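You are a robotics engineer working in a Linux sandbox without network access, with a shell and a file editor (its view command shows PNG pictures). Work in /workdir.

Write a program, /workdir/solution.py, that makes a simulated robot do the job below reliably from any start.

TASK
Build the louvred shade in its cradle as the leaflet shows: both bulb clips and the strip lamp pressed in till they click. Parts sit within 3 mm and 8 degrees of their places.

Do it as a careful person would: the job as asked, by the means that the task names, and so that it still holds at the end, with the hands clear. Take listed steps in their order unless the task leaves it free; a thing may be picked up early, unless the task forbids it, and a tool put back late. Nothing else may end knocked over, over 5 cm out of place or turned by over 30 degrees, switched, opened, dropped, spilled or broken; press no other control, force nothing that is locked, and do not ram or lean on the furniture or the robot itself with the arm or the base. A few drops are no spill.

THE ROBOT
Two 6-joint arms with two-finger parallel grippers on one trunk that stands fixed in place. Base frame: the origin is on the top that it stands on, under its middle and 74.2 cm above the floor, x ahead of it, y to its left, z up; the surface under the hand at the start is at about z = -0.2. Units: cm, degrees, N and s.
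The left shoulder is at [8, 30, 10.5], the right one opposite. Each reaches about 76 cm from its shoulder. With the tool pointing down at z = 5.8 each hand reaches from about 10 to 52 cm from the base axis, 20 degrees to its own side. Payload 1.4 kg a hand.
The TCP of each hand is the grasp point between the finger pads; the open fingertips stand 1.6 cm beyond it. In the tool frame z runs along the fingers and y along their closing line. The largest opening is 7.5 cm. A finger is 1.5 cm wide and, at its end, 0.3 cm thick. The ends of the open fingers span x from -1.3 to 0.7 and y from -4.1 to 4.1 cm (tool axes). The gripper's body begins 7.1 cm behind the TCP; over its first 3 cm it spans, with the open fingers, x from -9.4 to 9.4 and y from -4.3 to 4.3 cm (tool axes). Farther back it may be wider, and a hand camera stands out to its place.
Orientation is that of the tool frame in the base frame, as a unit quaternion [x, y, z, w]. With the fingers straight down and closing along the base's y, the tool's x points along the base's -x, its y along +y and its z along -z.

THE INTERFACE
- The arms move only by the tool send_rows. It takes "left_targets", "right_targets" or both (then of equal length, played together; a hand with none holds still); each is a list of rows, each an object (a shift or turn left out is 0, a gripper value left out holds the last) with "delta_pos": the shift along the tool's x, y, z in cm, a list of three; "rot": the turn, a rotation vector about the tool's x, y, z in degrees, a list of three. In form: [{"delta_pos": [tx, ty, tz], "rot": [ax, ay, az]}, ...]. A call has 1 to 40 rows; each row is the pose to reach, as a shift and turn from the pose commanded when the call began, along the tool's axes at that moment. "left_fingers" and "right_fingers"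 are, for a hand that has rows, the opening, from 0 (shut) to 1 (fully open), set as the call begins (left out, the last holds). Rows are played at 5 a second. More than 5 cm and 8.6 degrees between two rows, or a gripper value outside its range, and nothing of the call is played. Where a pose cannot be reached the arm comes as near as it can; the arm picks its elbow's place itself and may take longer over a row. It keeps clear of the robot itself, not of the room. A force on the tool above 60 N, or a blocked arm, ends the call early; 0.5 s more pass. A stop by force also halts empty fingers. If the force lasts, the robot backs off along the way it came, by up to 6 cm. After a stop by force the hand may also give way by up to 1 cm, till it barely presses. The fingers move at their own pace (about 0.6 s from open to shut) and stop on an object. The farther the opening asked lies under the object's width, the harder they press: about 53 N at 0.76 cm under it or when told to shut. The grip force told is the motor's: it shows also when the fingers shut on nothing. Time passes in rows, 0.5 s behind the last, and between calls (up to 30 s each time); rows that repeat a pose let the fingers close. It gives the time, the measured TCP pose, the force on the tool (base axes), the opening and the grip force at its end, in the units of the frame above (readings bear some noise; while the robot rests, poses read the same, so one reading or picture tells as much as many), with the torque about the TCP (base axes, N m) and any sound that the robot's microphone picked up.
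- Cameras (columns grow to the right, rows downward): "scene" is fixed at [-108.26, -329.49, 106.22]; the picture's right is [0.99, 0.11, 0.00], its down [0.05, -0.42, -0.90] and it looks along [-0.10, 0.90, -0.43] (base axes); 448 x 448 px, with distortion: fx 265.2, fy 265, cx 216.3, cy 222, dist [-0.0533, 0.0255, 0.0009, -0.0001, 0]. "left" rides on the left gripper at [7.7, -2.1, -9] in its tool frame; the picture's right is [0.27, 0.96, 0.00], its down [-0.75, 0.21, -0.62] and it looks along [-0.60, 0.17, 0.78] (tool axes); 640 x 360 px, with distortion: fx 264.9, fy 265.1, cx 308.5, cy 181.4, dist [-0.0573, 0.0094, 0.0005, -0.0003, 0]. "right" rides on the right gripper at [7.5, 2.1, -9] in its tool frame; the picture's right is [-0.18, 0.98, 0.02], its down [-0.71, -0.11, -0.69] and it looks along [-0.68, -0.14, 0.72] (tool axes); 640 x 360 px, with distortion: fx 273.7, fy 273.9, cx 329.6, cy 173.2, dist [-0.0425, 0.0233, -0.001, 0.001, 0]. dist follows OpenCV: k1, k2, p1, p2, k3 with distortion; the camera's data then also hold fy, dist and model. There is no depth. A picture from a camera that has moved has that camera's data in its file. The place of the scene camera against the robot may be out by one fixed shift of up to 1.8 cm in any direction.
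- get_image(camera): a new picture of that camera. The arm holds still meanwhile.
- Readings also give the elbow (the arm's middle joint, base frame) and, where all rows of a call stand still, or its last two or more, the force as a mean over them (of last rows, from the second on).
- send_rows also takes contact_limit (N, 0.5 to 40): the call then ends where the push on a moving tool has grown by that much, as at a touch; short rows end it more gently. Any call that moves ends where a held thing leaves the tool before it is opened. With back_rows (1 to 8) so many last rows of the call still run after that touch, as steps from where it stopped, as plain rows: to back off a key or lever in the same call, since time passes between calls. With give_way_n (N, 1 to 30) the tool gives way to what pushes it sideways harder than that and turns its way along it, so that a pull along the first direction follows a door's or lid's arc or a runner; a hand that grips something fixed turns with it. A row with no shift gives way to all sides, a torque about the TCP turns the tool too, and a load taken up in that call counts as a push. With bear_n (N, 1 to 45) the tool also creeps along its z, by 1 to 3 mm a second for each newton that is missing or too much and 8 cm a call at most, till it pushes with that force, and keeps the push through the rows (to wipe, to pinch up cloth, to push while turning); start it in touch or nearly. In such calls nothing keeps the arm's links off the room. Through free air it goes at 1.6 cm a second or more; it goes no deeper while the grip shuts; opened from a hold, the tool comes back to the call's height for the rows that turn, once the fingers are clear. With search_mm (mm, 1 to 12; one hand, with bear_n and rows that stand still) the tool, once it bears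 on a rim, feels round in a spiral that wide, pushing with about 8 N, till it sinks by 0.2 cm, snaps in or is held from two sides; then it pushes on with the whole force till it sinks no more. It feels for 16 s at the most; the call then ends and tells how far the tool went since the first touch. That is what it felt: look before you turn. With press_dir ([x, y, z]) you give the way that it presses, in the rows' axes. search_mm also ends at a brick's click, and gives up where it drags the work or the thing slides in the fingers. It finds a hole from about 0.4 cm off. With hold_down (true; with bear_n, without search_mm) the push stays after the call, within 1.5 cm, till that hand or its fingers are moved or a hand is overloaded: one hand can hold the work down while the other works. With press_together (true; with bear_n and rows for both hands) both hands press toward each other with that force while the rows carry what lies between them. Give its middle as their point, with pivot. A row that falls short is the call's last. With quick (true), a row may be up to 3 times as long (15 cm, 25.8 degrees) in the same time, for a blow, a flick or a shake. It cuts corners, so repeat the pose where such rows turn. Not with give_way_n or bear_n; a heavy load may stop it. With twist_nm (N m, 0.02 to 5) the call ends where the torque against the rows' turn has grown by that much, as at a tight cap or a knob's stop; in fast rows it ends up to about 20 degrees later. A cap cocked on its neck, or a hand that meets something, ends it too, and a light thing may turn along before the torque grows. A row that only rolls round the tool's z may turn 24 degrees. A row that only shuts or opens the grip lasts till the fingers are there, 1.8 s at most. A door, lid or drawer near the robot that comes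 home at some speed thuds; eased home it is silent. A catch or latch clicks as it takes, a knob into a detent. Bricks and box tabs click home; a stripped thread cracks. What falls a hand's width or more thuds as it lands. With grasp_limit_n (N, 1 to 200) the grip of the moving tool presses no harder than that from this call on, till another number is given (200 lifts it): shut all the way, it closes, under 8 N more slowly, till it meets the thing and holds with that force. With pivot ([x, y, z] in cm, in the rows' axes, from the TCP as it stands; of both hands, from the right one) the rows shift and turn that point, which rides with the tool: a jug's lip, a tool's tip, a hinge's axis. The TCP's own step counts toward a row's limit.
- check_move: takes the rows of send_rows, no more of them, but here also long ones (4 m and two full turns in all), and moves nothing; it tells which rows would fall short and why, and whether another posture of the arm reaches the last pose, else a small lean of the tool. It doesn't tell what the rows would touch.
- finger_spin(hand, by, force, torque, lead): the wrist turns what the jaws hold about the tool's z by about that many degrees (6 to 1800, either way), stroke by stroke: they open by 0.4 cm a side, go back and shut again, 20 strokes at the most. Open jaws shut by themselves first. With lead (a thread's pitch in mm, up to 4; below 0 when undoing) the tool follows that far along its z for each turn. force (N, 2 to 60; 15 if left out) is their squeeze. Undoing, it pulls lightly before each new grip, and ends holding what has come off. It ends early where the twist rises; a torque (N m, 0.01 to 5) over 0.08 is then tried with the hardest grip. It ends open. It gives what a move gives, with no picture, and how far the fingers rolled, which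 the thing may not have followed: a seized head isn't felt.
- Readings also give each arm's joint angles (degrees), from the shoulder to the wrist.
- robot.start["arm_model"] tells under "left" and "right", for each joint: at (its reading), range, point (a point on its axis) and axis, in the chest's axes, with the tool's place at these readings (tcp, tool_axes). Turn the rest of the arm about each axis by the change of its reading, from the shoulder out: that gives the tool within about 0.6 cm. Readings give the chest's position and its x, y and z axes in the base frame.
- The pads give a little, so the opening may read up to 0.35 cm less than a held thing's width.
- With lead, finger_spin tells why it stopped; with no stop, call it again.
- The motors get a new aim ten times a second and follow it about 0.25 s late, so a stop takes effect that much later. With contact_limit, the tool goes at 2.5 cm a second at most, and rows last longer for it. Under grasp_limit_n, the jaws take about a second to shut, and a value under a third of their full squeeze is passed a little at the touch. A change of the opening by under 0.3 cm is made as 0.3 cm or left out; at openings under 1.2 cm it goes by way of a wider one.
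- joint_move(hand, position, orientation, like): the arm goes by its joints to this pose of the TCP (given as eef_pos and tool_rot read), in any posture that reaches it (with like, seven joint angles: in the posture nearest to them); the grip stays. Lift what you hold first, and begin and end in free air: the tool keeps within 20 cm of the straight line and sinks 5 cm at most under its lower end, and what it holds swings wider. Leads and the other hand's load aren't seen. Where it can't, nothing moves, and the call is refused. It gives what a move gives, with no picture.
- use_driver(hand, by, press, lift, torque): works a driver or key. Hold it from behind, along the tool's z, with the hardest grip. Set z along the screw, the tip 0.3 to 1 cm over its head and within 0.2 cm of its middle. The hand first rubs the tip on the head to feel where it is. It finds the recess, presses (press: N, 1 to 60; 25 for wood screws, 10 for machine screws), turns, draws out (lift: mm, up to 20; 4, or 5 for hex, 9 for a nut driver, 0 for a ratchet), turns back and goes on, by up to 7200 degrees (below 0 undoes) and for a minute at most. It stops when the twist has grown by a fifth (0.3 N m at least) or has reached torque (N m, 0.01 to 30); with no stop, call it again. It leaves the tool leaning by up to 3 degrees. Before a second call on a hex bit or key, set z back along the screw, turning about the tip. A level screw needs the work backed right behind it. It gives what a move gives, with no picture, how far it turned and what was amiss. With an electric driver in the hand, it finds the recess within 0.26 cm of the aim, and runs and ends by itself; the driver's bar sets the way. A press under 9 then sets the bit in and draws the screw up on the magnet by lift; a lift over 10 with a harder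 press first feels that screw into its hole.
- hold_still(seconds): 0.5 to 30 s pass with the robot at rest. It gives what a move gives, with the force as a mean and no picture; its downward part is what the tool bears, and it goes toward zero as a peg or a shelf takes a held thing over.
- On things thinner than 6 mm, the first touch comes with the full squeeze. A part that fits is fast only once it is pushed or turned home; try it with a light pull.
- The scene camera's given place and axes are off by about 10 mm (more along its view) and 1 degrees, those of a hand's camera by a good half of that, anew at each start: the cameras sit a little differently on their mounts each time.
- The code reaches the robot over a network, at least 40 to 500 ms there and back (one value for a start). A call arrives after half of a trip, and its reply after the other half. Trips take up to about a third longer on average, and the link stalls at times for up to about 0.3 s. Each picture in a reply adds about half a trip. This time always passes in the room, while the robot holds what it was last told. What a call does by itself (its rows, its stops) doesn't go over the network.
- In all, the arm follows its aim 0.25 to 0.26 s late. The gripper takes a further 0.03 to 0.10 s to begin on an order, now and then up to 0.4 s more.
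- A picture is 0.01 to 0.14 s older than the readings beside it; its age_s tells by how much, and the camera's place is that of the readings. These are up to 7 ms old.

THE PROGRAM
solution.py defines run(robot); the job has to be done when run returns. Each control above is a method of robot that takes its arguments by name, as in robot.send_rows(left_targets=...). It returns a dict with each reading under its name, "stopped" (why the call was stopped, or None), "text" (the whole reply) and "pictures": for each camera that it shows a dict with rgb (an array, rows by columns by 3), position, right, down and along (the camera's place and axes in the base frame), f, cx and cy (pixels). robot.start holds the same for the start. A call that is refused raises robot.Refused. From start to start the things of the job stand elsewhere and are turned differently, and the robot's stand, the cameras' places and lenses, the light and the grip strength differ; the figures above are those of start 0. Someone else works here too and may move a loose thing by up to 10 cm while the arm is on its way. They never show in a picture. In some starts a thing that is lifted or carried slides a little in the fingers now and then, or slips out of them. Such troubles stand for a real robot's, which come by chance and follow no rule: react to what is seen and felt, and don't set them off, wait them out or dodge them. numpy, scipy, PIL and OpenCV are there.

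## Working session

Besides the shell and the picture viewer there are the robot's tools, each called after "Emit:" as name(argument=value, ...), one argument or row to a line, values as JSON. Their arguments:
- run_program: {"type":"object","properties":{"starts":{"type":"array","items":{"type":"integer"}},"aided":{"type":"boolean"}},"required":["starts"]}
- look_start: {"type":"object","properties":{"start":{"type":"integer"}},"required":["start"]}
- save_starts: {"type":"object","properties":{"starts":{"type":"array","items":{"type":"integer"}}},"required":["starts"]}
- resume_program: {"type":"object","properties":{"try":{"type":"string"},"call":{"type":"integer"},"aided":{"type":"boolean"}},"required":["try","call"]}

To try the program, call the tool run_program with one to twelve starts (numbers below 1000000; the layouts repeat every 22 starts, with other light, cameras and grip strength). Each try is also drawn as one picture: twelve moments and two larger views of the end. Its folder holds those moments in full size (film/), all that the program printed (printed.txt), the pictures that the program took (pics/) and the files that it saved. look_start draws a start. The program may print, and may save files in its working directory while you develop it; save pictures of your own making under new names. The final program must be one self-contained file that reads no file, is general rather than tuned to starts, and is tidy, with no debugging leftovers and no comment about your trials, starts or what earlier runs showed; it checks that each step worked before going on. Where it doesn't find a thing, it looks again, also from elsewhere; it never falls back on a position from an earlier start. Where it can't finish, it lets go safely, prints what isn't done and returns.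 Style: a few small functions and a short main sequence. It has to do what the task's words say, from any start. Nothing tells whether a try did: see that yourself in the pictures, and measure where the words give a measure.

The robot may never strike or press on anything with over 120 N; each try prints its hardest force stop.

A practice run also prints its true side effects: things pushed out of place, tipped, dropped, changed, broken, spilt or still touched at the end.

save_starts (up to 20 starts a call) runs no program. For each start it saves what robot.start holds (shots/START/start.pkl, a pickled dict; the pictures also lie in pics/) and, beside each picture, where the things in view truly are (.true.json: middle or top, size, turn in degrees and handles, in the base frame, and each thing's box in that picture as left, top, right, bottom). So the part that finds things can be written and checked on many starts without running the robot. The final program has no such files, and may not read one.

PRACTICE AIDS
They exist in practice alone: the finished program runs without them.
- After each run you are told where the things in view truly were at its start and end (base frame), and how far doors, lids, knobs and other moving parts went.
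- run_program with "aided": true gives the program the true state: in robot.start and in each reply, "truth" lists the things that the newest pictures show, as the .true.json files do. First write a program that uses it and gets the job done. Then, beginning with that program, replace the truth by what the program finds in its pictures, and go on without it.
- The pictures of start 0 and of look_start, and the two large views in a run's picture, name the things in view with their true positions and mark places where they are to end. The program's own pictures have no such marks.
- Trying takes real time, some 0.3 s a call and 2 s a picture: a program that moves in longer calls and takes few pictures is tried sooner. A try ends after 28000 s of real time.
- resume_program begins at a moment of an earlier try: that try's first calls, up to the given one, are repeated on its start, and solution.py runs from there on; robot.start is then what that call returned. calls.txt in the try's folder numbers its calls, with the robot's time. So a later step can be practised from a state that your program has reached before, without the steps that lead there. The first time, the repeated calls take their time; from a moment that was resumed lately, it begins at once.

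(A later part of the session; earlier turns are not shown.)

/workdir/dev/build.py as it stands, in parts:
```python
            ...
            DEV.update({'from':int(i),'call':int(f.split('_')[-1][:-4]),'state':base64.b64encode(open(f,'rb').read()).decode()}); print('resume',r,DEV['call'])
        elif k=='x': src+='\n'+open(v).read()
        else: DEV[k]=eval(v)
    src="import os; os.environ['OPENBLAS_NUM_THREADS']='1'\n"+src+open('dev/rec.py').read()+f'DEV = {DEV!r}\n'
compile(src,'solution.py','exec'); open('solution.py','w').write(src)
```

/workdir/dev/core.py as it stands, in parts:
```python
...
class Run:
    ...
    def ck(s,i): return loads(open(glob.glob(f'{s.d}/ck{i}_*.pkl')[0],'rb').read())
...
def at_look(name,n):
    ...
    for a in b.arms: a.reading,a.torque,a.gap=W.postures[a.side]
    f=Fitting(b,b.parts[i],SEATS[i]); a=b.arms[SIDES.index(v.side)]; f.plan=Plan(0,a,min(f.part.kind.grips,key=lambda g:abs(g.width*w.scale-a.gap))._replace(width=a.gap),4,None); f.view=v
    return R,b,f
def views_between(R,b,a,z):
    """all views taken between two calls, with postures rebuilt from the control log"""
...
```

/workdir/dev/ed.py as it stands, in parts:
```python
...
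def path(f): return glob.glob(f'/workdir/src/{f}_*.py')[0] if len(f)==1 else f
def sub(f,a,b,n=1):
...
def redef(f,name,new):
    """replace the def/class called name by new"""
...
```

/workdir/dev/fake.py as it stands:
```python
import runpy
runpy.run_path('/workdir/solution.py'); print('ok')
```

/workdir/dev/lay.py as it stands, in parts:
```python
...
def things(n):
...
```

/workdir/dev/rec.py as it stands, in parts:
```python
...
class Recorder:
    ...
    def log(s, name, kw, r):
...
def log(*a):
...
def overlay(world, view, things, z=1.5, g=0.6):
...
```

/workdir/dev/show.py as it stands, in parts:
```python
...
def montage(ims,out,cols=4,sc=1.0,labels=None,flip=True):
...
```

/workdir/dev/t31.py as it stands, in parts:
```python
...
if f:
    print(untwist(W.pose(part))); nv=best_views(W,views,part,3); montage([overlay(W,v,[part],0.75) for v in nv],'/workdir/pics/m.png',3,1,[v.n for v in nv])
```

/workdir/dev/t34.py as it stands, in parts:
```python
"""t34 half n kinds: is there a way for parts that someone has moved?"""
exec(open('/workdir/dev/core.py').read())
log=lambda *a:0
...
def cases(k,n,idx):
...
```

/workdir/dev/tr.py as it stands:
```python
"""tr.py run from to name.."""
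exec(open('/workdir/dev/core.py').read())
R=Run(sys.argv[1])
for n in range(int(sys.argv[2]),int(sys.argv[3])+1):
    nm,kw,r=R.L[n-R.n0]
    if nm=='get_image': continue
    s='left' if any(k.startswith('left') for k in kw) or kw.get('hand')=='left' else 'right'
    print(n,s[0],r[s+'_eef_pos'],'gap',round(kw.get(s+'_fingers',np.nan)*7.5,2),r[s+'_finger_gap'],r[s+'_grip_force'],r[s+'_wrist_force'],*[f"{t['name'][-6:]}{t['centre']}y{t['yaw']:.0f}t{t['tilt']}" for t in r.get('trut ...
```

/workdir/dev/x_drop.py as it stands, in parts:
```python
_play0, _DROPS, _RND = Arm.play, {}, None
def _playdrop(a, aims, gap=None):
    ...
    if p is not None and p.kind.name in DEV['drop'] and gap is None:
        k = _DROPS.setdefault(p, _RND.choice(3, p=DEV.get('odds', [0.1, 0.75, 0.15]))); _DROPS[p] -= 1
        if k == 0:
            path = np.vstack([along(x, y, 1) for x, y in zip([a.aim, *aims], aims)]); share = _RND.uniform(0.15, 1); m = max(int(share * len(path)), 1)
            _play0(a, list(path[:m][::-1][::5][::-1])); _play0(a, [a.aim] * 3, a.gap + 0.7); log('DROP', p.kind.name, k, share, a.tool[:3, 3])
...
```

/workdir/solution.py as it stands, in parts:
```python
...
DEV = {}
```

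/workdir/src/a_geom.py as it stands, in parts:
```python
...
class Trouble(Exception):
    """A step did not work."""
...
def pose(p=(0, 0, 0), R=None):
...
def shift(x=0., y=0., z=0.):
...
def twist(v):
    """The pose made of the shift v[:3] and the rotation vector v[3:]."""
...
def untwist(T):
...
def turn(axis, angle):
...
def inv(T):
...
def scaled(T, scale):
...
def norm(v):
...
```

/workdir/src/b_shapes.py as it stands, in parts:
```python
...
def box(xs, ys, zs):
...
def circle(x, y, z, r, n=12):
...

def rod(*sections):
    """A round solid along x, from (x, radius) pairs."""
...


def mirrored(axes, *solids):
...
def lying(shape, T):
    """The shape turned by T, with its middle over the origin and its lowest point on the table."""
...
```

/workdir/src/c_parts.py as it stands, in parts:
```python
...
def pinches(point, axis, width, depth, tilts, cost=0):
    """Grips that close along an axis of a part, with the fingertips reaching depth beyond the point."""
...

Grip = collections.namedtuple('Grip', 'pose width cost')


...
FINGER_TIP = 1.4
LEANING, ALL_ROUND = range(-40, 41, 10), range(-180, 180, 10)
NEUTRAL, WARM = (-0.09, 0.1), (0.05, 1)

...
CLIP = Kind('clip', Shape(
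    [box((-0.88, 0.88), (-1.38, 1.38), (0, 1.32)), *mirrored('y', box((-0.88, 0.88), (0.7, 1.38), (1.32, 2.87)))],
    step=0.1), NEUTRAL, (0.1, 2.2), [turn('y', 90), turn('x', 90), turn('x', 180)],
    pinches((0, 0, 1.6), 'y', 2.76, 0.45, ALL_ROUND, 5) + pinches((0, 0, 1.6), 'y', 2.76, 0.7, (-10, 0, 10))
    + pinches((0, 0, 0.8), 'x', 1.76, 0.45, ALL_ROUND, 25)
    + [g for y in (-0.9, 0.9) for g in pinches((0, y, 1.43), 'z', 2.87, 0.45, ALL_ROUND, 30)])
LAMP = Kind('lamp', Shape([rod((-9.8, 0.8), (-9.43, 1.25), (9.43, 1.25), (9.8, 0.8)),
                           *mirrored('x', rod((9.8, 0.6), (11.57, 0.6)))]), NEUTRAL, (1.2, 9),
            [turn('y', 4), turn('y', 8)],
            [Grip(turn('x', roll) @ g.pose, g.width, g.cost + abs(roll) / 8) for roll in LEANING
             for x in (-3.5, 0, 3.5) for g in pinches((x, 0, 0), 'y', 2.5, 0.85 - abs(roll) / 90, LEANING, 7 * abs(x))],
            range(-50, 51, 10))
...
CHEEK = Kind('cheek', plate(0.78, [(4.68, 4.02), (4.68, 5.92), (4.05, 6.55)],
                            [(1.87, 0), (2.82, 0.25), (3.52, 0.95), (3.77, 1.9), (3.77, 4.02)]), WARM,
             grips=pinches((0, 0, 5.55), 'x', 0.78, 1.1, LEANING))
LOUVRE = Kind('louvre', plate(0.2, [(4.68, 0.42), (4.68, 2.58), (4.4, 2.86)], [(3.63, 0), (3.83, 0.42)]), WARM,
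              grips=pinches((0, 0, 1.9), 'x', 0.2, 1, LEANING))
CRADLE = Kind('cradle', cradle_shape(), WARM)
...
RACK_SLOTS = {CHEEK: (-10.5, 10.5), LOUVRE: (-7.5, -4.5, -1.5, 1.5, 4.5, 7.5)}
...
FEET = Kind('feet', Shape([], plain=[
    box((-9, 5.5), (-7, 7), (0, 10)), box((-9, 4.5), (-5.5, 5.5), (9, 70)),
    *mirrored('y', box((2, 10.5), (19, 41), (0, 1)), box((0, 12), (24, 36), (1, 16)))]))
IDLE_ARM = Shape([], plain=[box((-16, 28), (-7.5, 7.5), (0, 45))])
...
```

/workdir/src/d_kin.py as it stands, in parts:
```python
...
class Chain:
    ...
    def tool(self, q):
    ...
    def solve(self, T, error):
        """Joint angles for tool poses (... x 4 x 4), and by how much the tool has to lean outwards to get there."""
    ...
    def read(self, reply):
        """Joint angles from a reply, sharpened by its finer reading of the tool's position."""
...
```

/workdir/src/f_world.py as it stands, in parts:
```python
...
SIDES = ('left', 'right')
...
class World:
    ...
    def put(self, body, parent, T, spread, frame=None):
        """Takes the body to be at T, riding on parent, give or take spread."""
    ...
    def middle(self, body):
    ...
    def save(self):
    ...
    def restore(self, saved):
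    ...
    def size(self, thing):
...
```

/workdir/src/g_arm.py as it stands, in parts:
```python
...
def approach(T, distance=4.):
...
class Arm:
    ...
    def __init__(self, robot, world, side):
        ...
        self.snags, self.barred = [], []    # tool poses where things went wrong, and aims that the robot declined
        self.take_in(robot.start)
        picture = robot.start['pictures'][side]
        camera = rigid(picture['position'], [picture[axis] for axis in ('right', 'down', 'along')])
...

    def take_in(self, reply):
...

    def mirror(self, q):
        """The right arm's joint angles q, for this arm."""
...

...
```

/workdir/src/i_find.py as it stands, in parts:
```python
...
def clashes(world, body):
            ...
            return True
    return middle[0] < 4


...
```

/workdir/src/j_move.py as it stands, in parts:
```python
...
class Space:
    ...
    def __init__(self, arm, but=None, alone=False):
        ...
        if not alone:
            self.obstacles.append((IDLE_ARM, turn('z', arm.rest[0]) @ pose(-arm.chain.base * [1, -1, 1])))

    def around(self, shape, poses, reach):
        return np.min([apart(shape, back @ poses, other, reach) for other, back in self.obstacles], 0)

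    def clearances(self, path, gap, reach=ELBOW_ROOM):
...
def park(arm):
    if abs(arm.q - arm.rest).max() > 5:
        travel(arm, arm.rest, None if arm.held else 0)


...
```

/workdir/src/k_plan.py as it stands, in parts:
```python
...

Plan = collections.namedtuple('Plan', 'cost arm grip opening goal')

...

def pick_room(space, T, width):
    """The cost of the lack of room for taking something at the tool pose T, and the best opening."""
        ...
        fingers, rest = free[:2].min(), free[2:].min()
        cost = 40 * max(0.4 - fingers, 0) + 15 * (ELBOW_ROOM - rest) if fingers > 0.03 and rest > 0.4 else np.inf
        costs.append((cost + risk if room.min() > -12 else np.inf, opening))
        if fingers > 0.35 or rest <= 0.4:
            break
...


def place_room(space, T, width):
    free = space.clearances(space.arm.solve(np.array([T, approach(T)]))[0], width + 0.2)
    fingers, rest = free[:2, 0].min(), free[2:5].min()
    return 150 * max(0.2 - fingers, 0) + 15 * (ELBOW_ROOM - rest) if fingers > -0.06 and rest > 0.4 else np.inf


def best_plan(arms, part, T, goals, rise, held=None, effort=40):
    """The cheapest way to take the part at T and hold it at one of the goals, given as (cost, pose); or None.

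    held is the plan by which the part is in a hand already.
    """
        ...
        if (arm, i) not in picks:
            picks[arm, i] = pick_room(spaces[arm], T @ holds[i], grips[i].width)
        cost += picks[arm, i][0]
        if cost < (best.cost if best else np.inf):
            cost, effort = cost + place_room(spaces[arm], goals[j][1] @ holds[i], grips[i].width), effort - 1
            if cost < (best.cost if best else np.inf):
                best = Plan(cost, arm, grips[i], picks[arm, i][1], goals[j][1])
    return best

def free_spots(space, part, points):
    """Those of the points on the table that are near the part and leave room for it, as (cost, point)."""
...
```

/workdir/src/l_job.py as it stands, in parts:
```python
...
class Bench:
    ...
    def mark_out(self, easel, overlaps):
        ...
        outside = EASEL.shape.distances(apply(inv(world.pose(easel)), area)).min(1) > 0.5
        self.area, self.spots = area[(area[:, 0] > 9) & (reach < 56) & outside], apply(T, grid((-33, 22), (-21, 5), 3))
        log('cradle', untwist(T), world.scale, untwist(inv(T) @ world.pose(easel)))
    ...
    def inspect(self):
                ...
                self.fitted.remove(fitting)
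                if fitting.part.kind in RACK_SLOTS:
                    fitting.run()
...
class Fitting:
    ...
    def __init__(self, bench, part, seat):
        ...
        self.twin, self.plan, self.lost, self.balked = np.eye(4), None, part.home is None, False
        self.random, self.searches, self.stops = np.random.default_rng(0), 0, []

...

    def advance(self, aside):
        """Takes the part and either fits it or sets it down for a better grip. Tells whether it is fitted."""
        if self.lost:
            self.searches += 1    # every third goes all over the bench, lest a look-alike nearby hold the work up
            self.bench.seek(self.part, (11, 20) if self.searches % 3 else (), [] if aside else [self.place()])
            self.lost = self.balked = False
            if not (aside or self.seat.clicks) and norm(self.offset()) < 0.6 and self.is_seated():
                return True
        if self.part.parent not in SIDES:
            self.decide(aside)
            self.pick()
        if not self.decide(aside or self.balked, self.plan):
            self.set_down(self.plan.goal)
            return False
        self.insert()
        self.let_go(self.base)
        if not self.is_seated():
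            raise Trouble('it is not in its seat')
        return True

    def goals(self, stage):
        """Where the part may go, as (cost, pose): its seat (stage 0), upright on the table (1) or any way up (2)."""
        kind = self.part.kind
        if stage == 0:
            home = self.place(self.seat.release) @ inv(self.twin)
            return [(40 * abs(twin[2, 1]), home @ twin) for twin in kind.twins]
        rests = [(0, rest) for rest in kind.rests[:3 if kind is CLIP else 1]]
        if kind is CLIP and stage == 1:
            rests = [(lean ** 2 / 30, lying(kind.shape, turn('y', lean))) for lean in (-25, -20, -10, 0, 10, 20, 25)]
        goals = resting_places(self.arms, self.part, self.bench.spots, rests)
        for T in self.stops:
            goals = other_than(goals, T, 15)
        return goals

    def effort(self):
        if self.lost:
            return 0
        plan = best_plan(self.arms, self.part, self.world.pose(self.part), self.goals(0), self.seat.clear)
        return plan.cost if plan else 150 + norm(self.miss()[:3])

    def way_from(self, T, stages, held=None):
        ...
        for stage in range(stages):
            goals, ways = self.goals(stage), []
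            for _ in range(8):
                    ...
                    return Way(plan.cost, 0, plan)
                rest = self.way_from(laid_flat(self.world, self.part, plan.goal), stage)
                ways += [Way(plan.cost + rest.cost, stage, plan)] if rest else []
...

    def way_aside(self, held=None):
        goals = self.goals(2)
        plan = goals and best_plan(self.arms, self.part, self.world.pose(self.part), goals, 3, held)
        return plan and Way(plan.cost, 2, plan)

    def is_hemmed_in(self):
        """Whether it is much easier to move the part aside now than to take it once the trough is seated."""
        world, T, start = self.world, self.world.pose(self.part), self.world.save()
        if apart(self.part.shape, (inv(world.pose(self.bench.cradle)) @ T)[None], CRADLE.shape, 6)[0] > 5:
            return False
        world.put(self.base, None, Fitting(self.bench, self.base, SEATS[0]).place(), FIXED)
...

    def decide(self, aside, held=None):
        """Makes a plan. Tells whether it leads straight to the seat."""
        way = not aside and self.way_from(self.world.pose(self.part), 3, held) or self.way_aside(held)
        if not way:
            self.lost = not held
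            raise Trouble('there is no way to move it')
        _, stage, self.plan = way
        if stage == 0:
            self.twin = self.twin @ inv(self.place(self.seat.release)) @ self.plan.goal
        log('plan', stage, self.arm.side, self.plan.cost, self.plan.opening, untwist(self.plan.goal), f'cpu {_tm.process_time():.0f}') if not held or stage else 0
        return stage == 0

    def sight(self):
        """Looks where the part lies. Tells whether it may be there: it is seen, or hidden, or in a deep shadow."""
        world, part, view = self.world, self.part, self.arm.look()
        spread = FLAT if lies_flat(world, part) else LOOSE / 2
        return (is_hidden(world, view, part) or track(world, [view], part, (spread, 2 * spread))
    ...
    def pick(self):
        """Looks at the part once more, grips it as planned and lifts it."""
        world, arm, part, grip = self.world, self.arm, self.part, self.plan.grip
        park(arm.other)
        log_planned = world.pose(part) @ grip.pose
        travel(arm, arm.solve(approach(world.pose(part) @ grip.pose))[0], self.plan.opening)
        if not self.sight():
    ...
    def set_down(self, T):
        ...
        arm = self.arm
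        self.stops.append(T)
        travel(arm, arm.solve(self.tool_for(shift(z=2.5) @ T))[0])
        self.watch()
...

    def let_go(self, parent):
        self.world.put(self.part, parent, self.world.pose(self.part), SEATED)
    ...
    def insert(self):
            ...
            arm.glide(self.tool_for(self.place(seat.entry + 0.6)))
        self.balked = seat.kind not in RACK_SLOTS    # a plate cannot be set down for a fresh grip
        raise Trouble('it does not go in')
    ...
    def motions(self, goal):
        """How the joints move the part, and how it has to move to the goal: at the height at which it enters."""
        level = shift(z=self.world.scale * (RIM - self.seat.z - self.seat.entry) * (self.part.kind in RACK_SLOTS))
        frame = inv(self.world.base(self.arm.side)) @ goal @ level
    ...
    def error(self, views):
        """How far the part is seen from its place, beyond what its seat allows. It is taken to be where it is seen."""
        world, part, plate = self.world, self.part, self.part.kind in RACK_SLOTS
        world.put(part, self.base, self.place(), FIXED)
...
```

```bash
cd /workdir && cat > /tmp/e.py <<'E'
import sys; sys.path.insert(0,'dev')
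from ed import *
sub('c','''    box((-9, 5.5), (-7, 7), (0, 10)), box((-9, 4.5), (-5.5, 5.5), (9, 70)),
    *mirrored('y', box((2, 10.5), (19, 41), (0, 1)), box((0, 12), (24, 36), (1, 16)))]))''',
'''    column(-1.75, 0, 7.3, 10), column(-1.75, 0, 6.3, 70),
    *mirrored('y', box((1.5, 11), (18.5, 41.5), (0, 2)), column(6, 30, 6, 16))]))''')
sub('b','''def rod(*sections):''','''def column(x, y, r, height):
    return np.vstack([circle(x, y, z, r) for z in (0, height)])


def rod(*sections):''')
sub('i','return middle[0] < 4','return middle[0] < -6')
sub('l','area[:, 0] > 9','area[:, 0] > 6')
E
python /tmp/e.py; (timeout 550 python dev/t34.py 0 12 '(2,3)' > /tmp/m0.txt 2>&1 &) ; timeout 550 python dev/t34.py 1 12 '(2,3)' > /tmp/m1.txt 2>&1; sleep 20; cat /tmp/m0.txt /tmp/m1.txt | head -70
```

```text
6 clip 9 inf [  8. -16.   1.]
6 clip 9 inf [ 14. -24.   1.]
10 clip 6 inf [ 14. -28.   1.]
10 clip 12 inf [ 15. -34.   1.]
12 clip 12 inf [ -0. -17.   1.]
14 clip 8 inf [15. 31.  1.]
3 clip 5 inf [ 22. -28.   1.]
9 clip 1 inf [ 13. -33.   1.]
9 clip 6 inf [ 23. -25.   1.]
13 clip 5 inf [ 50. -18.   1.]
19 clip 11 inf [ 47. -11.   1.]
clip 380 none 5 cpu 0.6 3.9
```

```bash
cd /workdir && cat > /tmp/e.py <<'E'
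import sys; sys.path.insert(0,'dev')
from ed import *
redef('l','way_aside','''
    def way_aside(self, held=None):
        """A move to any free place; or None. If need be a clip is taken askew, and the shutting fingers turn it."""
        goals, middle = self.goals(2), self.world.middle(self.part)
        for skew in (0, -25, 25) if self.part.kind is CLIP and not held else (0,):
            T = pose(middle) @ turn('z', skew) @ pose(-middle) @ self.world.pose(self.part)
            plan = goals and best_plan(self.arms, self.part, T, goals, 3, held)
            if plan:
                return Way(plan.cost, 2, plan)
''')
sub('k',"Plan = collections.namedtuple('Plan', 'cost arm grip opening goal')","""# take: the tool's pose against the part before the fingers shut.
Plan = collections.namedtuple('Plan', 'cost arm grip take opening goal')""")
sub('k',"best = Plan(cost, arm, grips[i], picks[arm, i][1], goals[j][1])","best = Plan(cost, arm, grips[i], inv(world.pose(part)) @ T @ holds[i], picks[arm, i][1], goals[j][1])")
sub('l',"world.pose(part) @ grip.pose","world.pose(part) @ take",99)
sub('l',"world, arm, part, grip = self.world, self.arm, self.part, self.plan.grip","world, part, (_, arm, grip, take, opening, _) = self.world, self.part, self.plan")
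sub('l',"[0], self.plan.opening)","[0], opening)")
sub('dev/core.py',"_replace(width=a.gap),4,None)","_replace(width=a.gap),None,4,None)")
E
python /tmp/e.py; cat > /tmp/i.py <<'E'
import sys; sys.argv=['',0,0]; __name__='x'; exec(open('/workdir/dev/t34.py').read())
for k,js in {6:(9,),10:(6,12),12:(12,),14:(8,),3:(5,),9:(1,6),13:(5,),19:(11,),15:(4,5),2:(0,),4:(0,)}.items():
    for b,part,seat,j in cases(k,12,(2,3)):
        if j not in js: continue
        f=Fitting(b,part,seat)
        try: f.decide(False); c=f.plan.cost
        except Trouble: c=np.inf
        if c>45: print(k,j,round(c,0),b.world.middle(part).round(0),*((f.arm.side,f.arm.solve(b.world.pose(part)@f.plan.take)[0].round(0),norm(untwist(inv(f.plan.take)@f.plan.grip.pose)[3:]).round(0),round(f.plan.opening-f.plan.grip.width,1)) if c<np.inf else ()))
E
python /tmp/i.py
```

```text
Traceback (most recent call last):
  File "/tmp/i.py", line 3, in <module>
    for b,part,seat,j in cases(k,12,(2,3)):
                         ~~~~~^^^^^^^^^^^^
  File "<string>", line 13, in cases
  File "<string>", line 22, in ck
  File "/workdir/dev/rec.py", line 59, in loads
    return U(_io.BytesIO(_zl.decompress(b))).load()
           ~~~~~~~~~~~~~~~~~~~~~~~~~~~~~~~~~~~~~~^^
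TypeError: Plan.__new__() missing 1 required positional argument: 'goal'
```

```bash
cd /workdir && sed -i 's/^DEV={}$/DEV={}; Plan.__new__.__defaults__=(None,)/' dev/core.py && python /tmp/i.py
```

```text
6 9 88.0 [ 18. -40.   1.] right [-67. -30. 156.  49. -38. -81.] 0.0 2.0
10 6 inf [ 14. -28.   1.]
10 12 65.0 [ 15. -34.   1.] right [ 16.   5. 142.  62.  13. -25.] 25.0 2.0
10 6 50.0 [ 48. -18.   1.] right [ 16.  42.  73.  57.  -5. -26.] 0.0 2.0
10 12 64.0 [ 51. -19.   1.] right [20. 49. 62. 73. 30. 96.] 0.0 2.0
12 12 72.0 [22. 12.  1.] left [-39.  26. 105.  68.   7. -18.] 0.0 2.0
12 12 55.0 [ 18. -16.   1.] right [ 30.  12. 125.  60. -11.  30.] 0.0 2.0
14 8 49.0 [14. 18.  1.] left [-59.  21. 122.  67.  -1.   4.] 0.0 2.0
14 8 48.0 [19. 37.  1.] left [-15.   2. 145.  52. -24.  51.] 0.0 2.0
3 5 70.0 [ 39. -46.   1.] right [-25.   4. 135.   1.  -1.  -2.] 0.0 2.0
3 5 74.0 [ 22. -28.   1.] right [-30. -19. 153.  49. -19.  82.] 25.0 0.7
3 5 56.0 [ 16. -23.   1.] right [ 22. -26. 150.  57.  -0.  63.] 0.0 2.0
9 6 50.0 [ 19. -34.   1.] right [-52.  -2. 142.  56. -13.  42.] 0.0 2.0
9 1 inf [ 13. -33.   1.]
9 6 61.0 [ 23. -25.   1.] right [ 23. -26. 151.  42.  14.  45.] 25.0 2.0
9 6 50.0 [ 19. -32.   1.] right [-44.  -3. 142.  56. -13.  43.] 0.0 2.0
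13 5 49.0 [ 50. -18.   1.] right [18. 42. 73. 60. 19. 76.] 25.0 2.0
13 5 45.0 [ 31. -20.   1.] right [ 15.   6. 126.  48.   0.  98.] 0.0 2.0
19 11 52.0 [ 47. -11.   1.] right [24. 48. 65. 58. -1. -5.] 25.0 2.0
15 4 99.0 [ -2. -11.   1.] right [143.  12. 130.  56.  24. -51.] 0.0 2.0
15 5 46.0 [ 7. -5.  1.] left [ -66.   15.  126.   31.   30. -104.] 0.0 2.0
15 5 49.0 [16. -7.  1.] right [ 48. -11. 145.  31. -38. -65.] 0.0 2.0
15 5 62.0 [ -0. -12.   1.] right [138.  -4. 140.  51.  18. -66.] 0.0 2.0
2 0 63.0 [ 14. -25.   1.] right [ -4.  -6. 147.  57.  -9.  27.] 0.0 2.0
2 0 64.0 [ 14. -25.   1.] right [ -4.  -6. 147.  57.  -9.  27.] 0.0 2.0
4 0 48.0 [ 31. -21.   1.] right [ 30. -19. 153.  11.  19.  25.] 0.0 2.0
4 0 55.0 [ 15. -33.   1.] right [-49.   7. 138.  64. -10.  19.] 0.0 2.0
4 0 56.0 [ 15. -33.   1.] right [-49.   7. 138.  64. -10.  19.] 0.0 2.0
```

```bash
cd /workdir && python dev/tr.py 028_start73 301 307 cheek | cut -c1-220; cat > /tmp/f.py <<'E'
exec(open('/workdir/dev/core.py').read())
R=Run('028_start73'); b=R.ck(6); W=b.world; views=views_between(R,b,305,353)
pts=np.array([34,-38,2])+box((-3,0,3),(-3,0,3),(0,2))
sc=[sightings(v,edges_of(W,v).free,W.pose(v)[None],pts).sum() for v in views]
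vs=[views[i] for i in np.argsort(sc)[-2:]]
montage([overlay(W,v,[],1) for v in vs],'/workdir/pics/m.png',2,1,[v.n for v in vs])
E
python /tmp/f.py; grep -l "left the tool" runs/0[12]*/log.txt | while read f; do grep -B3 "TROUBLE.*left the tool" $f | grep -E "TROUBLE|in hand|load|grip|down" | tail -2 | cut -c1-90 | tr '\n' ' ' | sed "s|^|${f:5:13} |"; echo; done | grep TROUBLE
```

```text
301 r [30.72, -29.89, 5.34] gap 0.0 0.68 54.4 [1.0, -1.5, 2.8]  cheek[30.6, -30.2, 3.1]y-1t0  cheek[37.2, -18.8, 4.3]y88t0
302 r [30.62, -29.99, 8.42] gap nan 0.68 54.0 [0.1, 1.3, -3.0]  cheek[30.6, -30.2, 6.2]y-1t0  cheek[37.2, -18.8, 4.3]y88t0
304 r [32.33, -28.44, 12.51] gap nan 0.0 42.0 [-0.8, -0.2, -0.4]  cheek[34.1, -37.9, 1.6]y50t75  cheek[37.2, -18.8, 4.3]y88t0
305 r [32.33, -28.43, 12.52] gap nan 0.0 41.6 [-1.3, -0.6, 0.6]  cheek[34.1, -37.9, 1.6]y50t75  cheek[37.2, -18.8, 4.3]y88t0
306 r [32.35, -28.42, 12.52] gap 1.1 1.1 0.0 [0.0, -1.2, -0.7]  cheek[34.1, -37.9, 1.6]y50t75  cheek[37.2, -18.8, 4.3]y88t0
307 r [32.16, -29.17, 16.29] gap nan 1.1 0.0 [-4.2, 1.3, -3.8]  cheek[34.1, -37.9, 1.6]y50t75  cheek[37.2, -18.8, 4.3]y88t0
012_start5/lo 95 grip [0.00 -0.01 0.04 -0.0 -0.0 0.1] 4.89 5.09 97 TROUBLE the robot stopped: stopped in row 7 (right hand): the held thing left the tool; 
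013_start5/lo 290 grip [-0.14 0.10 -0.02 0.0 -0.3 0.1] 2.81 2.82 291 TROUBLE stopped in row 6 (right hand): the held thing left the tool; the commanded pos 
015_start4/lo 77 in hand [0.03 0.03 0.03 0.1 0.2 0.2]  78 TROUBLE stopped in row 6 (left hand): the held thing left the tool; the commanded pose  
015_start6/lo 125 down [0.11 -0.12 0.73 -0.1 0.0 0.0] T(-0.02 -0.11 0.58 y0 t0) 129 TROUBLE stopped in row 4 (right hand): the held thing left the tool; the commanded pos 
019_start13/l 116 down [-0.10 0.11 0.74 0.2 0.2 -0.2] T(0.01 0.10 0.74 y0 t0) 119 TROUBLE stopped in row 4 (right hand): the held thing left the tool; the commanded pos 
026_start73/l 78 in hand [0.04 0.04 0.02 0.1 0.3 0.3] 79 TROUBLE stopped in row 9 (left hand): the held thing left the tool; the commanded pose  
027_start102/ 230 in hand [0.00 0.00 -0.00 0.0 0.0 0.0] 231 TROUBLE stopped in row 8 (left hand): the held thing left the tool; the commanded pose 
028_start73/l 303 in hand [-0.08 -0.01 -0.05 0.1 0.5 -0.1] 304 TROUBLE stopped in row 5 (right hand): the held thing left the tool; the commanded pos 
```

View /workdir/pics/m.png

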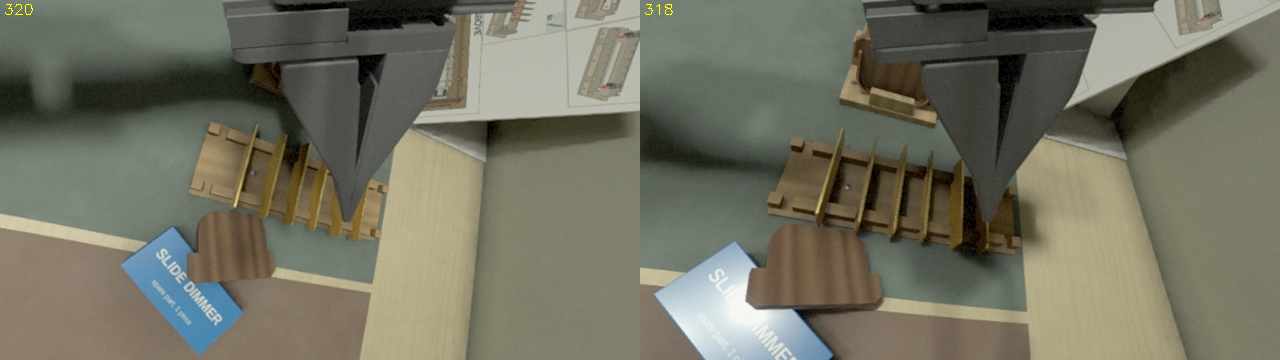

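```bash
cd /workdir && cat > /tmp/e.py <<'E'
import sys; sys.path.insert(0,'dev')
from ed import *
sub('c','''Grip = collections.namedtuple('Grip', 'pose width cost')
''','''def plate_grips(thickness, height, aside):
    """Grips by the faces, for fitting a plate, and by the edges, aside from the middle, for one that lies flat."""
    faces = [g for y in (0, -1.5, 1.5) for g in pinches((0, y, height - 1), 'x', thickness, 1, LEANING, 14 * abs(y))]
    edges = [g for y in (-aside, aside) for g in pinches((0, y, height / 2), 'z', height, thickness / 3, LEANING)]
    return faces + [g._replace(pose=turn('z', yaw) @ g.pose, cost=3 * g.cost) for g in edges for yaw in (0, 180)]


Grip = collections.namedtuple('Grip', 'pose width cost')
''')
sub('c',"grips=pinches((0, 0, 5.55), 'x', 0.78, 1.1, LEANING))","rests=ON_A_FACE, grips=plate_grips(0.78, 6.55, 1.6))")
sub('c',"grips=pinches((0, 0, 1.9), 'x', 0.2, 1, LEANING))","rests=ON_A_FACE, grips=plate_grips(0.2, 2.86, 2.5))")
sub('c',"NEUTRAL, WARM =","ON_A_FACE = turn('y', 90), turn('y', -90)\nNEUTRAL, WARM =")
sub('g','''        self.take_in(robot.start)
''','''        self.post = None
        self.take_in(robot.start)
''')
sub('g','''    def mirror(self, q):''','''    @contextlib.contextmanager
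    def waiting(self, q, gap):
        """While this lasts, the arm is not parked but stands in the other's way, with these joint angles."""
        self.post = [q], gap
        try:
            yield
        finally:
            self.post = None

    def mirror(self, q):''')
sub('j','''pose(-arm.chain.base * [1, -1, 1])))
''','''pose(-arm.chain.base * [1, -1, 1])))
        if arm.other.post:
            self.obstacles += [(shape, np.linalg.inv(poses[0])) for shape, poses in bulk(arm.other, *arm.other.post)
                               if not (but and shape is but.shape)]
''')
sub('j',"if abs(arm.q - arm.rest).max() > 5:","if abs(arm.q - arm.rest).max() > 5 and not arm.post:")
sub('k','''def free_spots(''','''def meeting_places(part):
    """Poses, as (cost, pose), in which one hand can hold a plate out aslant to the other."""
    return [(abs(yaw) / 10, shift(x, 0, 19) @ turn('z', yaw + side) @ turn('y', 45) @ pose(-part.shape.middle) @ twin)
            for x in (22, 28) for side in (-90, 90) for yaw in (-30, 0, 30) for twin in part.kind.twins]


def free_spots(''')
redef('l','advance','''
    def advance(self, aside):
        """Takes the part and either fits it or passes it on for a better grip. Tells whether it is fitted."""
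        if self.lost:
            self.search([] if aside else [self.place()])
            if not (aside or self.seat.clicks) and norm(self.offset()) < 0.6 and self.is_seated():
                return True
        if self.part.parent not in SIDES:
            self.decide(aside)
            self.grasp()
            self.lift()
        stage = self.decide(aside or self.balked, self.plan)
        if stage:
            self.stops.append(self.plan.goal)
            (self.hand_over if self.plate and stage == 1 else self.set_down)(self.plan.goal)
            return False
        self.insert()
        self.let_go(self.base)
        if not self.is_seated():
            raise Trouble('it is not in its seat')
        return True

    def search(self, hints):
        """Looks for the part. Every third search goes all over the bench, lest a look-alike nearby hold the work up."""
        self.searches += 1
        self.bench.seek(self.part, (11, 20) if self.searches % 3 else (), hints + self.sources[-1:])
        self.lost = self.balked = False
''')
sub('l',"self.random, self.searches, self.stops = np.random.default_rng(0), 0, []","""self.random, self.searches, self.plate = np.random.default_rng(0), 0, part.kind in RACK_SLOTS
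        self.sources, self.stops = [], []    # where the part has been taken up, and where passed on""")
redef('l','goals','''
    def goals(self, stage):
        """Where the part may go, as (cost, pose).

        Stage 0: into its seat. 1: upright on the table, or for a plate into the other hand. 2: any way up on the table.
        """
        kind = self.part.kind
        if stage == 0:
            home = self.place(self.seat.release) @ inv(self.twin)
            return [(40 * abs(twin[2, 1]), home @ twin) for twin in kind.twins]
        rests = [(0, rest) for rest in kind.rests[:1 if kind is LAMP else 3]]
        if kind is CLIP and stage == 1:
            rests = [(lean ** 2 / 30, lying(kind.shape, turn('y', lean))) for lean in (-25, -20, -10, 0, 10, 20, 25)]
        goals = (meeting_places(self.part) if self.plate and stage == 1
                 else resting_places(self.arms, self.part, self.bench.spots, rests))
        for T in self.stops:
            goals = other_than(goals, T, 15)
        return goals
''')
sub('l',"rest = self.way_from(laid_flat(self.world, self.part, plan.goal), stage)","""rest = (self.way_over(plan, plan.goal) if self.plate and stage == 1
                        else self.way_from(laid_flat(self.world, self.part, plan.goal), stage))""")
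sub('l','''    def way_aside(''','''    def way_over(self, giving, T):
        """The way to the seat for the other hand, when the part is held out in the pose T; or None."""
        with giving.arm.waiting(giving.arm.solve(T @ giving.grip.pose)[0], giving.grip.width):
            plan = best_plan([giving.arm.other], self.part, T, self.goals(0), self.seat.clear)
        return plan and Way(plan.cost, 0, plan)

    def way_aside(''')
redef('l','decide','''
    def decide(self, aside, held=None):
        """Makes a plan, and gives the stage to which it leads."""
        way = not aside and self.way_from(self.world.pose(self.part), 3, held) or self.way_aside(held)
        self.lost = not (way or held)
        log('plan', way.stage, way.plan.arm.side, way.plan.cost, way.cost, way.plan.opening, untwist(way.plan.goal), f'cpu {_tm.process_time():.0f}') if way and (not held or way.stage) else 0
        return self.adopt(way)

    def adopt(self, way):
        if not way:
            raise Trouble('there is no way to move it')
        _, stage, self.plan = way
        if stage == 0:
            self.twin = self.twin @ inv(self.place(self.seat.release)) @ self.plan.goal
        return stage
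''')
redef('l','pick','''
    def grasp(self):
        """Looks at the part once more and grips it as planned. Fingertips that reach the table bear on it."""
        world, part, (_, arm, grip, take, opening, _) = self.world, self.part, self.plan
        park(arm.other)
        log_planned = world.pose(part) @ take
        travel(arm, arm.solve(approach(world.pose(part) @ take))[0], opening)
        if not self.sight():
            self.lose('it is not where it was')
        log('seen', untwist(inv(log_planned) @ world.pose(part) @ take))
        arm.glide(approach(world.pose(part) @ take, 2))
        self.sight()
        T = world.pose(part) @ take
        with contextlib.suppress(Trouble):
            push = 4 * (T[2, 3] + FINGER_TIP * T[2, 2] < 0.1)
            arm.glide(approach(T, 1.4), T, push=push, free=False)
            if norm(arm.tool[:3, 3] - T[:3, 3]) > 0.35:
                arm.glide(T, push=push, free=False)
            arm.grip(0)
        slip = untwist(inv(T) @ arm.tool)
        log('grip', slip, arm.gap, grip.width)
        world.put(part, arm.side, arm.tool @ inv(grip.pose @ twist(slip * [1, 0, 1, 0, 1, 0])), FIXED)
        if not self.holds():
            raise Trouble('the fingers missed it')
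        arm.expect_load(1)
        arm.clicks = 0

    def lift(self):
        arm, T = self.arm, self.arm.tool
        self.sources.append(self.world.pose(self.part))
        arm.glide(shift(z=3) @ T)
        log('load', arm.lag[-1])
        if arm.tool[2, 3] < T[2, 3] + 1:
            self.let_go(None)
            self.lose('it is stuck')
        self.watch()
''')
sub('l','''        self.stops.append(T)
        travel(''','''        travel(''')
sub('l','''    def let_go(''','''    def hand_over(self, T):
        """Holds the part out in the pose T for the other hand to take. The hand that ends up empty goes away."""
        giving, giver = self.plan, self.arm
        travel(giver, giver.solve(self.tool_for(T))[0])
        self.watch()
        T = self.world.pose(self.part)
        self.adopt(self.way_over(giving, T))
        log('over', giver.q, self.arm.solve(T @ self.plan.take)[0], self.plan.cost, giving.grip.pose[1, 3], self.plan.take[1, 3])
        try:
            with giver.waiting(giver.q, giver.gap):
                self.grasp()
        except Trouble:
            self.plan, self.lost = giving, False
            self.world.put(self.part, giver.side, T, FIXED)
            raise
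        finally:
            with self.arm.waiting(self.arm.q, self.arm.gap):
                self.arm.other.release(1.5)
                park(self.arm.other)

    def let_go(''')
sub('l',"self.balked = seat.kind not in RACK_SLOTS    # a plate cannot be set down for a fresh grip","self.balked = not self.plate    # a plate would fall over if it were set down for a fresh grip")
sub('l',"* (self.part.kind in RACK_SLOTS))","* self.plate)")
sub('l',"world, part, plate = self.world, self.part, self.part.kind in RACK_SLOTS","world, part, plate = self.world, self.part, self.plate")
sub('l',"if fitting.part.kind in RACK_SLOTS:","if fitting.plate:")
E
python /tmp/e.py; cat > /tmp/b.py <<'E'
exec(open('/workdir/dev/core.py').read())
R=Run('028_start73'); b=R.ck(6); W=b.world; views=views_between(R,b,305,326); kind=CHEEK
part=[p for p in b.parts if p.kind is CHEEK and p.parent is None][0]; part.home=None; t=time.time()
pts=np.array([32,-28,0])+grid((-11,12),(-11,12),11/3)
F=Fitting(b,part,SEATS[6])
print([clashes(W,p) for p in b.parts[7:]])
f=b.find(part,views,b.chart(views,pts,kind),0.38,[F.place()],True); print(f,time.time()-t)
if f:
    nv=best_views(W,views,part,2); montage([overlay(W,v,[part],1) for v in nv],'/workdir/pics/m.png',2,1,[v.n for v in nv])
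    F.decide(False); print(time.time()-t, untwist(F.plan.take))
for yaw in range(0,360,45):
  for i in (5,7,12):
    p=part if i==5 else b.parts[7]; F=Fitting(b,p,SEATS[6 if i==5 else i]); s=W.save(); W.put(p,None,shift(24,-20)@turn('z',yaw)@scaled(p.kind.rests[1],W.scale),FLAT)
    try: F.decide(False)
    except Trouble: print('none')
    W.restore(s)
E
python /tmp/b.py
```

```text
[np.False_, np.False_, np.False_, np.False_, np.False_, np.False_]
find cheek 0.20 0.38 [17.98 -40.13 3.25]
find cheek 0.51 0.38 [34.74 -37.57 1.99]
0.5088016736321449 45.224143266677856Traceback (most recent call last):
  File "/tmp/b.py", line 10, in <module>
    F.decide(False); print(time.time()-t, untwist(F.plan.take))
    ~~~~~~~~^^^^^^^
  File "/workdir/src/l_job.py", line 377, in decide
    way = not aside and self.way_from(self.world.pose(self.part), 3, held) or self.way_aside(held)
                        ~~~~~~~~~~~~~^^^^^^^^^^^^^^^^^^^^^^^^^^^^^^^^^^^^^
  File "/workdir/src/l_job.py", line 333, in way_from
    plan = goals and best_plan(self.arms, self.part, T, goals, 3 if stage else self.seat.clear, held)
                     ~~~~~~~~~^^^^^^^^^^^^^^^^^^^^^^^^^^^^^^^^^^^^^^^^^^^^^^^^^^^^^^^^^^^^^^^^^^^^^^^
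  File "/workdir/src/k_plan.py", line 47, in best_plan
    holds, spaces = np.array([g.pose for g in grips]), {arm: Space(arm, but=part) for arm in arms}
                                                             ~~~~~^^^^^^^^^^^^^^^
  File "/workdir/src/j_move.py", line 27, in __init__
    if arm.other.post:
       ^^^^^^^^^^^^^^
AttributeError: 'Arm' object has no attribute 'post'
```

```bash
cd /workdir && sed -i 's/^DEV={}; /DEV={}; Arm.post=None; /' dev/core.py && python /tmp/b.py
```

```text
[np.False_, np.False_, np.False_, np.False_, np.False_, np.False_]
find cheek 0.20 0.38 [17.98 -40.13 3.25]
find cheek 0.51 0.38 [34.74 -37.57 1.99]
0.5088016736321449 47.99969148635864Traceback (most recent call last):
  File "/tmp/b.py", line 10, in <module>
    F.decide(False); print(time.time()-t, untwist(F.plan.take))
    ~~~~~~~~^^^^^^^
  File "/workdir/src/l_job.py", line 380, in decide
    return self.adopt(way)
           ~~~~~~~~~~^^^^^
  File "/workdir/src/l_job.py", line 384, in adopt
    raise Trouble('there is no way to move it')
Trouble: there is no way to move it
```

```bash
cd /workdir && cat > /tmp/b.py <<'E'
exec(open('/workdir/dev/core.py').read())
R=Run('028_start73'); b=R.ck(6); W=b.world; views=views_between(R,b,305,326); kind=CHEEK
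part=[p for p in b.parts if p.kind is CHEEK and p.parent is None][0]; part.home=None; t=time.time()
if not os.path.exists('/tmp/T73.npy'):
    pts=np.array([32,-28,0])+grid((-11,12),(-11,12),11/3)
    b.find(part,views,b.chart(views,pts,kind),0.38,[],True); np.save('/tmp/T73.npy',W.pose(part))
T=np.load('/tmp/T73.npy'); W.put(part,None,T,FLAT); print(T, W.middle(b.packet), W.size(b.packet))
for arm in b.arms:
    sp=Space(arm,but=part)
    for g in CHEEK.grips:
        G=T@scaled(g.pose,W.scale)
        if G[2,2]<-0.55:
            q,room=arm.solve(G); st=strain(arm,G[None],3,-5)[0]
            if room>-12:
                path,rm=arm.solve(np.array([shift(z=0.2) @ G, shift(z=0.8) @ G @ shift(z=-0.8), approach(G)]))
                print(arm.side,g.width,g.pose[1,3].round(1),q.round(0),room.round(1),round(st,0),sp.clearances(path,g.width*W.scale+.7).min(1))
for yaw in range(0,360,45):
  for i in (5,7,12):
    p=part if i==5 else b.parts[7]; F=Fitting(b,p,SEATS[6 if i==5 else i]); s=W.save(); W.put(p,None,shift(24,-20)@turn('z',yaw)@scaled(p.kind.rests[1],W.scale),FLAT)
    try: F.decide(False)
    except Trouble: print('none')
    W.restore(s)
E
python /tmp/b.py
```

```text
find cheek 0.20 0.38 [17.98 -40.13 3.25]
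find cheek 0.51 0.38 [34.74 -37.57 1.99]
[[ -0.26   0.94   0.22  34.06]
 [ -0.31   0.13  -0.94 -34.66]
 [ -0.91  -0.31   0.26   1.18]
 [  0.     0.     0.     1.  ]] [ 31.46 -41.92   1.6 ] 1
right 6.55 2.0 [-2. 47. 77. 82. 21. -3.] -11.0 inf [-0.8   1.09  0.    1.5   1.5 ]
right 6.55 1.8 [-2. 47. 77. 83. 20. -7.] 2.9 37.0 [-0.66  1.19 -0.14  1.5   1.5 ]
right 6.55 1.6 [ -2.  37.  89.  70.  19. -10.] 15.2 10.0 [-0.44  1.16  1.03  1.5   1.5 ]
right 6.55 1.4 [ -3.  27. 100.  58.  17. -14.] 27.2 6.0 [-0.28  1.11  1.5   1.5   1.5 ]
right 6.55 1.2 [ -4.  18. 111.  46.  14. -18.] 39.1 4.0 [-0.17  1.06  1.5   1.5   1.5 ]
right 6.55 1.0 [ -5.   9. 122.  35.  10. -21.] 50.7 3.0 [-0.19  1.01  1.5   1.5   1.5 ]
right 6.55 0.9 [ -7.   1. 132.  23.   6. -24.] 43.5 3.0 [-0.31  0.97  1.5   1.5   1.5 ]
right 6.55 -1.2 [-2. 45. 82. 84. 21. -3.] -6.0 inf [-0.9   0.11  0.21  1.5   1.5 ]
right 6.55 -1.4 [-2. 40. 87. 79. 20. -7.] 6.1 25.0 [-0.5   0.1   0.57  1.5   1.5 ]
right 6.55 -1.6 [ -3.  30.  97.  68.  19. -11.] 17.2 9.0 [-0.18  0.17  1.5   1.5   1.5 ]
right 6.55 -1.8 [ -3.  20. 108.  57.  17. -15.] 28.0 5.0 [-0.14  0.25  1.5   1.5   1.5 ]
right 6.55 -2.0 [ -5.  11. 117.  47.  14. -19.] 38.7 4.0 [-0.1   0.25  1.5   1.5   1.5 ]
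right 6.55 -2.2 [ -6.   2. 127.  36.  10. -22.] 48.6 3.0 [-0.04  0.15  1.5   1.5   1.5 ]
right 6.55 -2.3 [ -9.  -7. 136.  26.   5. -26.] 39.2 4.0 [0.24 0.07 1.5  1.5  1.5 ]
plan 1 right 25.16 60.90 7.50 [20.84 -2.01 16.68 -23.5 40.7 56.8] cpu 45
plan 1 right 28.67 88.64 4.71 [21.49 -0.88 17.99 -23.5 40.7 56.8] cpu 46
plan 1 right 28.67 48.87 4.71 [21.49 -0.88 17.99 -23.5 40.7 56.8] cpu 46
plan 2 right 28.63 95.39 7.50 [20.30 -19.36 0.37 -23.5 87.8 23.5] cpu 46
plan 2 right 48.26 99.52 4.71 [17.20 -10.02 0.10 -69.3 69.3 69.3] cpu 48
plan 1 right 25.46 68.89 4.71 [22.00 -1.01 17.99 -35.2 35.2 84.9] cpu 48
plan 2 right 29.50 97.34 7.50 [25.66 -19.36 0.37 -110.4 29.6 110.4] cpu 49
plan 2 right 48.10 116.38 4.71 [17.87 -9.84 0.10 -90.7 52.4 90.7] cpu 50
plan 1 right 25.43 68.86 4.71 [22.00 -1.01 17.99 -35.2 35.2 84.9] cpu 50
plan 1 right 37.75 95.40 7.50 [28.00 -2.32 16.68 -35.2 35.2 84.9] cpu 50
plan 2 right 59.28 126.07 4.71 [18.55 -8.67 0.10 -127.3 0.0 127.3] cpu 51
plan 1 right 37.82 81.24 4.71 [22.00 -1.01 17.99 -35.2 35.2 84.9] cpu 51
plan 1 right 24.11 68.80 7.50 [22.00 -2.32 16.68 -35.2 35.2 84.9] cpu 52
plan 2 right 47.71 114.72 4.71 [21.37 -8.07 0.10 110.4 29.6 -110.4] cpu 53
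plan 1 right 27.76 104.44 4.71 [22.00 -1.01 17.99 -35.2 35.2 84.9] cpu 53
plan 1 right 27.27 71.96 7.50 [22.00 -2.32 16.68 -35.2 35.2 84.9] cpu 53
plan 2 right 48.26 114.25 4.71 [17.20 -7.32 0.10 69.3 69.3 -69.3] cpu 54
plan 1 right 30.41 107.09 4.71 [22.00 -1.01 17.99 -35.2 35.2 84.9] cpu 54
plan 2 right 29.50 91.14 7.50 [20.30 -16.26 0.37 23.5 87.8 -23.5] cpu 55
plan 2 right 48.10 103.44 4.71 [16.52 -7.50 0.10 46.7 80.9 -46.7] cpu 56
plan 1 right 32.15 94.05 4.71 [21.49 -0.88 17.99 -23.5 40.7 56.8] cpu 56
plan 1 right 42.22 84.37 7.50 [20.84 -2.01 16.68 -23.5 40.7 56.8] cpu 56
plan 2 right 59.63 114.96 4.71 [16.52 -7.50 0.10 46.7 80.9 -46.7] cpu 58
plan 1 right 41.94 103.84 4.71 [21.49 -0.88 17.99 -23.5 40.7 56.8] cpu 58
```

```bash
cd /workdir && cat > /tmp/e.py <<'E'
import sys; sys.path.insert(0,'dev')
from ed import *
sub('k','def pick_room(space, T, width):','def pick_room(space, T, width, slack):')
sub('k','''        cost = 40 * max(0.4 - fingers, 0) + 15 * (ELBOW_ROOM - rest) if fingers > 0.03 and rest > 0.4 else np.inf
        costs.append((cost + risk if room.min() > -12 else np.inf, opening))
        if fingers > 0.35 or rest <= 0.4:''','''        cost = risk + 40 * max(0.4 - fingers, 0) + 15 * (ELBOW_ROOM - rest) + 150 * max(-fingers, 0)
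        costs.append((cost if min(fingers - 0.03, rest - 0.4) > -slack and room.min() > -12 else np.inf, opening))
        if fingers > 0.35 or rest <= 0.4 - slack:''')
sub('k','def place_room(space, T, width):','def place_room(space, T, width, slack):')
sub('k','''    return 150 * max(0.2 - fingers, 0) + 15 * (ELBOW_ROOM - rest) if fingers > -0.06 and rest > 0.4 else np.inf''',
'''    cost = 150 * max(0.2 - fingers, 0) + 15 * (ELBOW_ROOM - rest)
    return cost if min(fingers + 0.06, rest - 0.4) > -slack else np.inf''')
sub('k','def best_plan(arms, part, T, goals, rise, held=None, effort=40):','def best_plan(arms, part, T, goals, rise, slack, held=None, effort=40):')
sub('k','in a hand already.','in a hand already; slack is by how much the fingers may brush things.')
sub('k','T @ holds[i], grips[i].width)','T @ holds[i], grips[i].width, slack)')
sub('k','@ holds[i], grips[i].width), effort','@ holds[i], grips[i].width, slack), effort')
sub('l','self.goals(0), self.seat.clear)','self.goals(0), self.seat.clear, self.slack)',9)
sub('l','''            goals, ways = self.goals(stage), []''','''            goals, rise, ways = self.goals(stage), 3 if stage else self.seat.clear, []''')
sub('l','3 if stage else self.seat.clear, held)','rise, self.slack, held)')
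sub('l','goals, 3, held)','goals, 3, self.slack, held)')
sub('l','''        if not way:
            raise''','''        if not way:
            self.slack = 0.35
            raise''')
sub('l',"self.random, self.searches, self.plate = np.random.default_rng(0), 0, part.kind in RACK_SLOTS","self.random, self.searches, self.slack, self.plate = np.random.default_rng(0), 0, 0, part.kind in RACK_SLOTS")
E
python /tmp/e.py; python - <<'E'
s=open('/workdir/dev/x_drop.py').read()
s=s.replace("share = _RND.uniform(0.15, 1)","share = _RND.uniform(0.05, 0.4) if len(path) > 25 else _RND.uniform(0.6, 1)").replace("[0.1, 0.75, 0.15]","[0.3, 0.7, 0]")
s+='''
_fr, _lt = Fitting.run, log_trouble
def log_trouble(t):
    _lt(t); DEV['left'] -= 1
    if DEV['left'] < 0: raise KeyError('enough')
def _goon(f):
    DEV['left'] = DEV.get('each', 5)
    try: _fr(f)
    except KeyError:
        log('GIVEN UP')
        if f.part.parent in SIDES: raise
Fitting.run = _goon
'''
s=s.replace("_lt(t); DEV['left'] -= 1","_lt(t); DEV['left'] = DEV.get('left', 5) - 1")
open('/workdir/dev/x_drop.py','w').write(s)
E
python dev/build.py dev x=dev/x_drop.py "drop=('cheek','louvre')" "skip=(1,2,3,4)" each=4; python dev/fake.py
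```

```text
Traceback (most recent call last):
  File "/workdir/dev/fake.py", line 2, in <module>
    runpy.run_path('/workdir/solution.py'); print('ok')
    ~~~~~~~~~~~~~~^^^^^^^^^^^^^^^^^^^^^^^^
  File "/workdir/solution.py", line 2079, in <module>
    _fr, _lt = Fitting.run, log_trouble
                            ^^^^^^^^^^^
NameError: name 'log_trouble' is not defined
```

Emit:
run_program(
  starts=[122,144],
  aided=true,
)

```text
start 122: the program crashed; ended at 0 s after 0 calls; force stops 0; side effects: none; picture: runs/030_start122/film.png
truly, at the start (base frame, cm): 
truly, at the end (base frame, cm): 
Traceback (most recent call last):
  File "solution.py", line 2079, in <module>
    _fr, _lt = Fitting.run, log_trouble
                            ^^^^^^^^^^^
NameError: name 'log_trouble' is not defined

start 144: the program crashed; ended at 0 s after 0 calls; force stops 0; side effects: none; picture: runs/030_start144/film.png
truly, at the start (base frame, cm): 
truly, at the end (base frame, cm): 
Traceback (most recent call last):
  File "solution.py", line 2079, in <module>
    _fr, _lt = Fitting.run, log_trouble
                            ^^^^^^^^^^^
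NameError: name 'log_trouble' is not defined
```

```bash
cd /workdir && python - <<'E'
s=open('dev/build.py').read()
s=s.replace("    DEV={}\n","    DEV={}; extra=''\n").replace("src+='\\n'+open(v).read()","extra+='\\n'+open(v).read()").replace("+f'DEV = {DEV!r}\\n'","+f'DEV = {DEV!r}\\n'+extra")
open('dev/build.py','w').write(s)
E
python dev/build.py dev x=dev/x_drop.py "drop=('cheek','louvre')" "skip=(1,2,3,4)" each=4; python dev/fake.py
```

```text
ok
```

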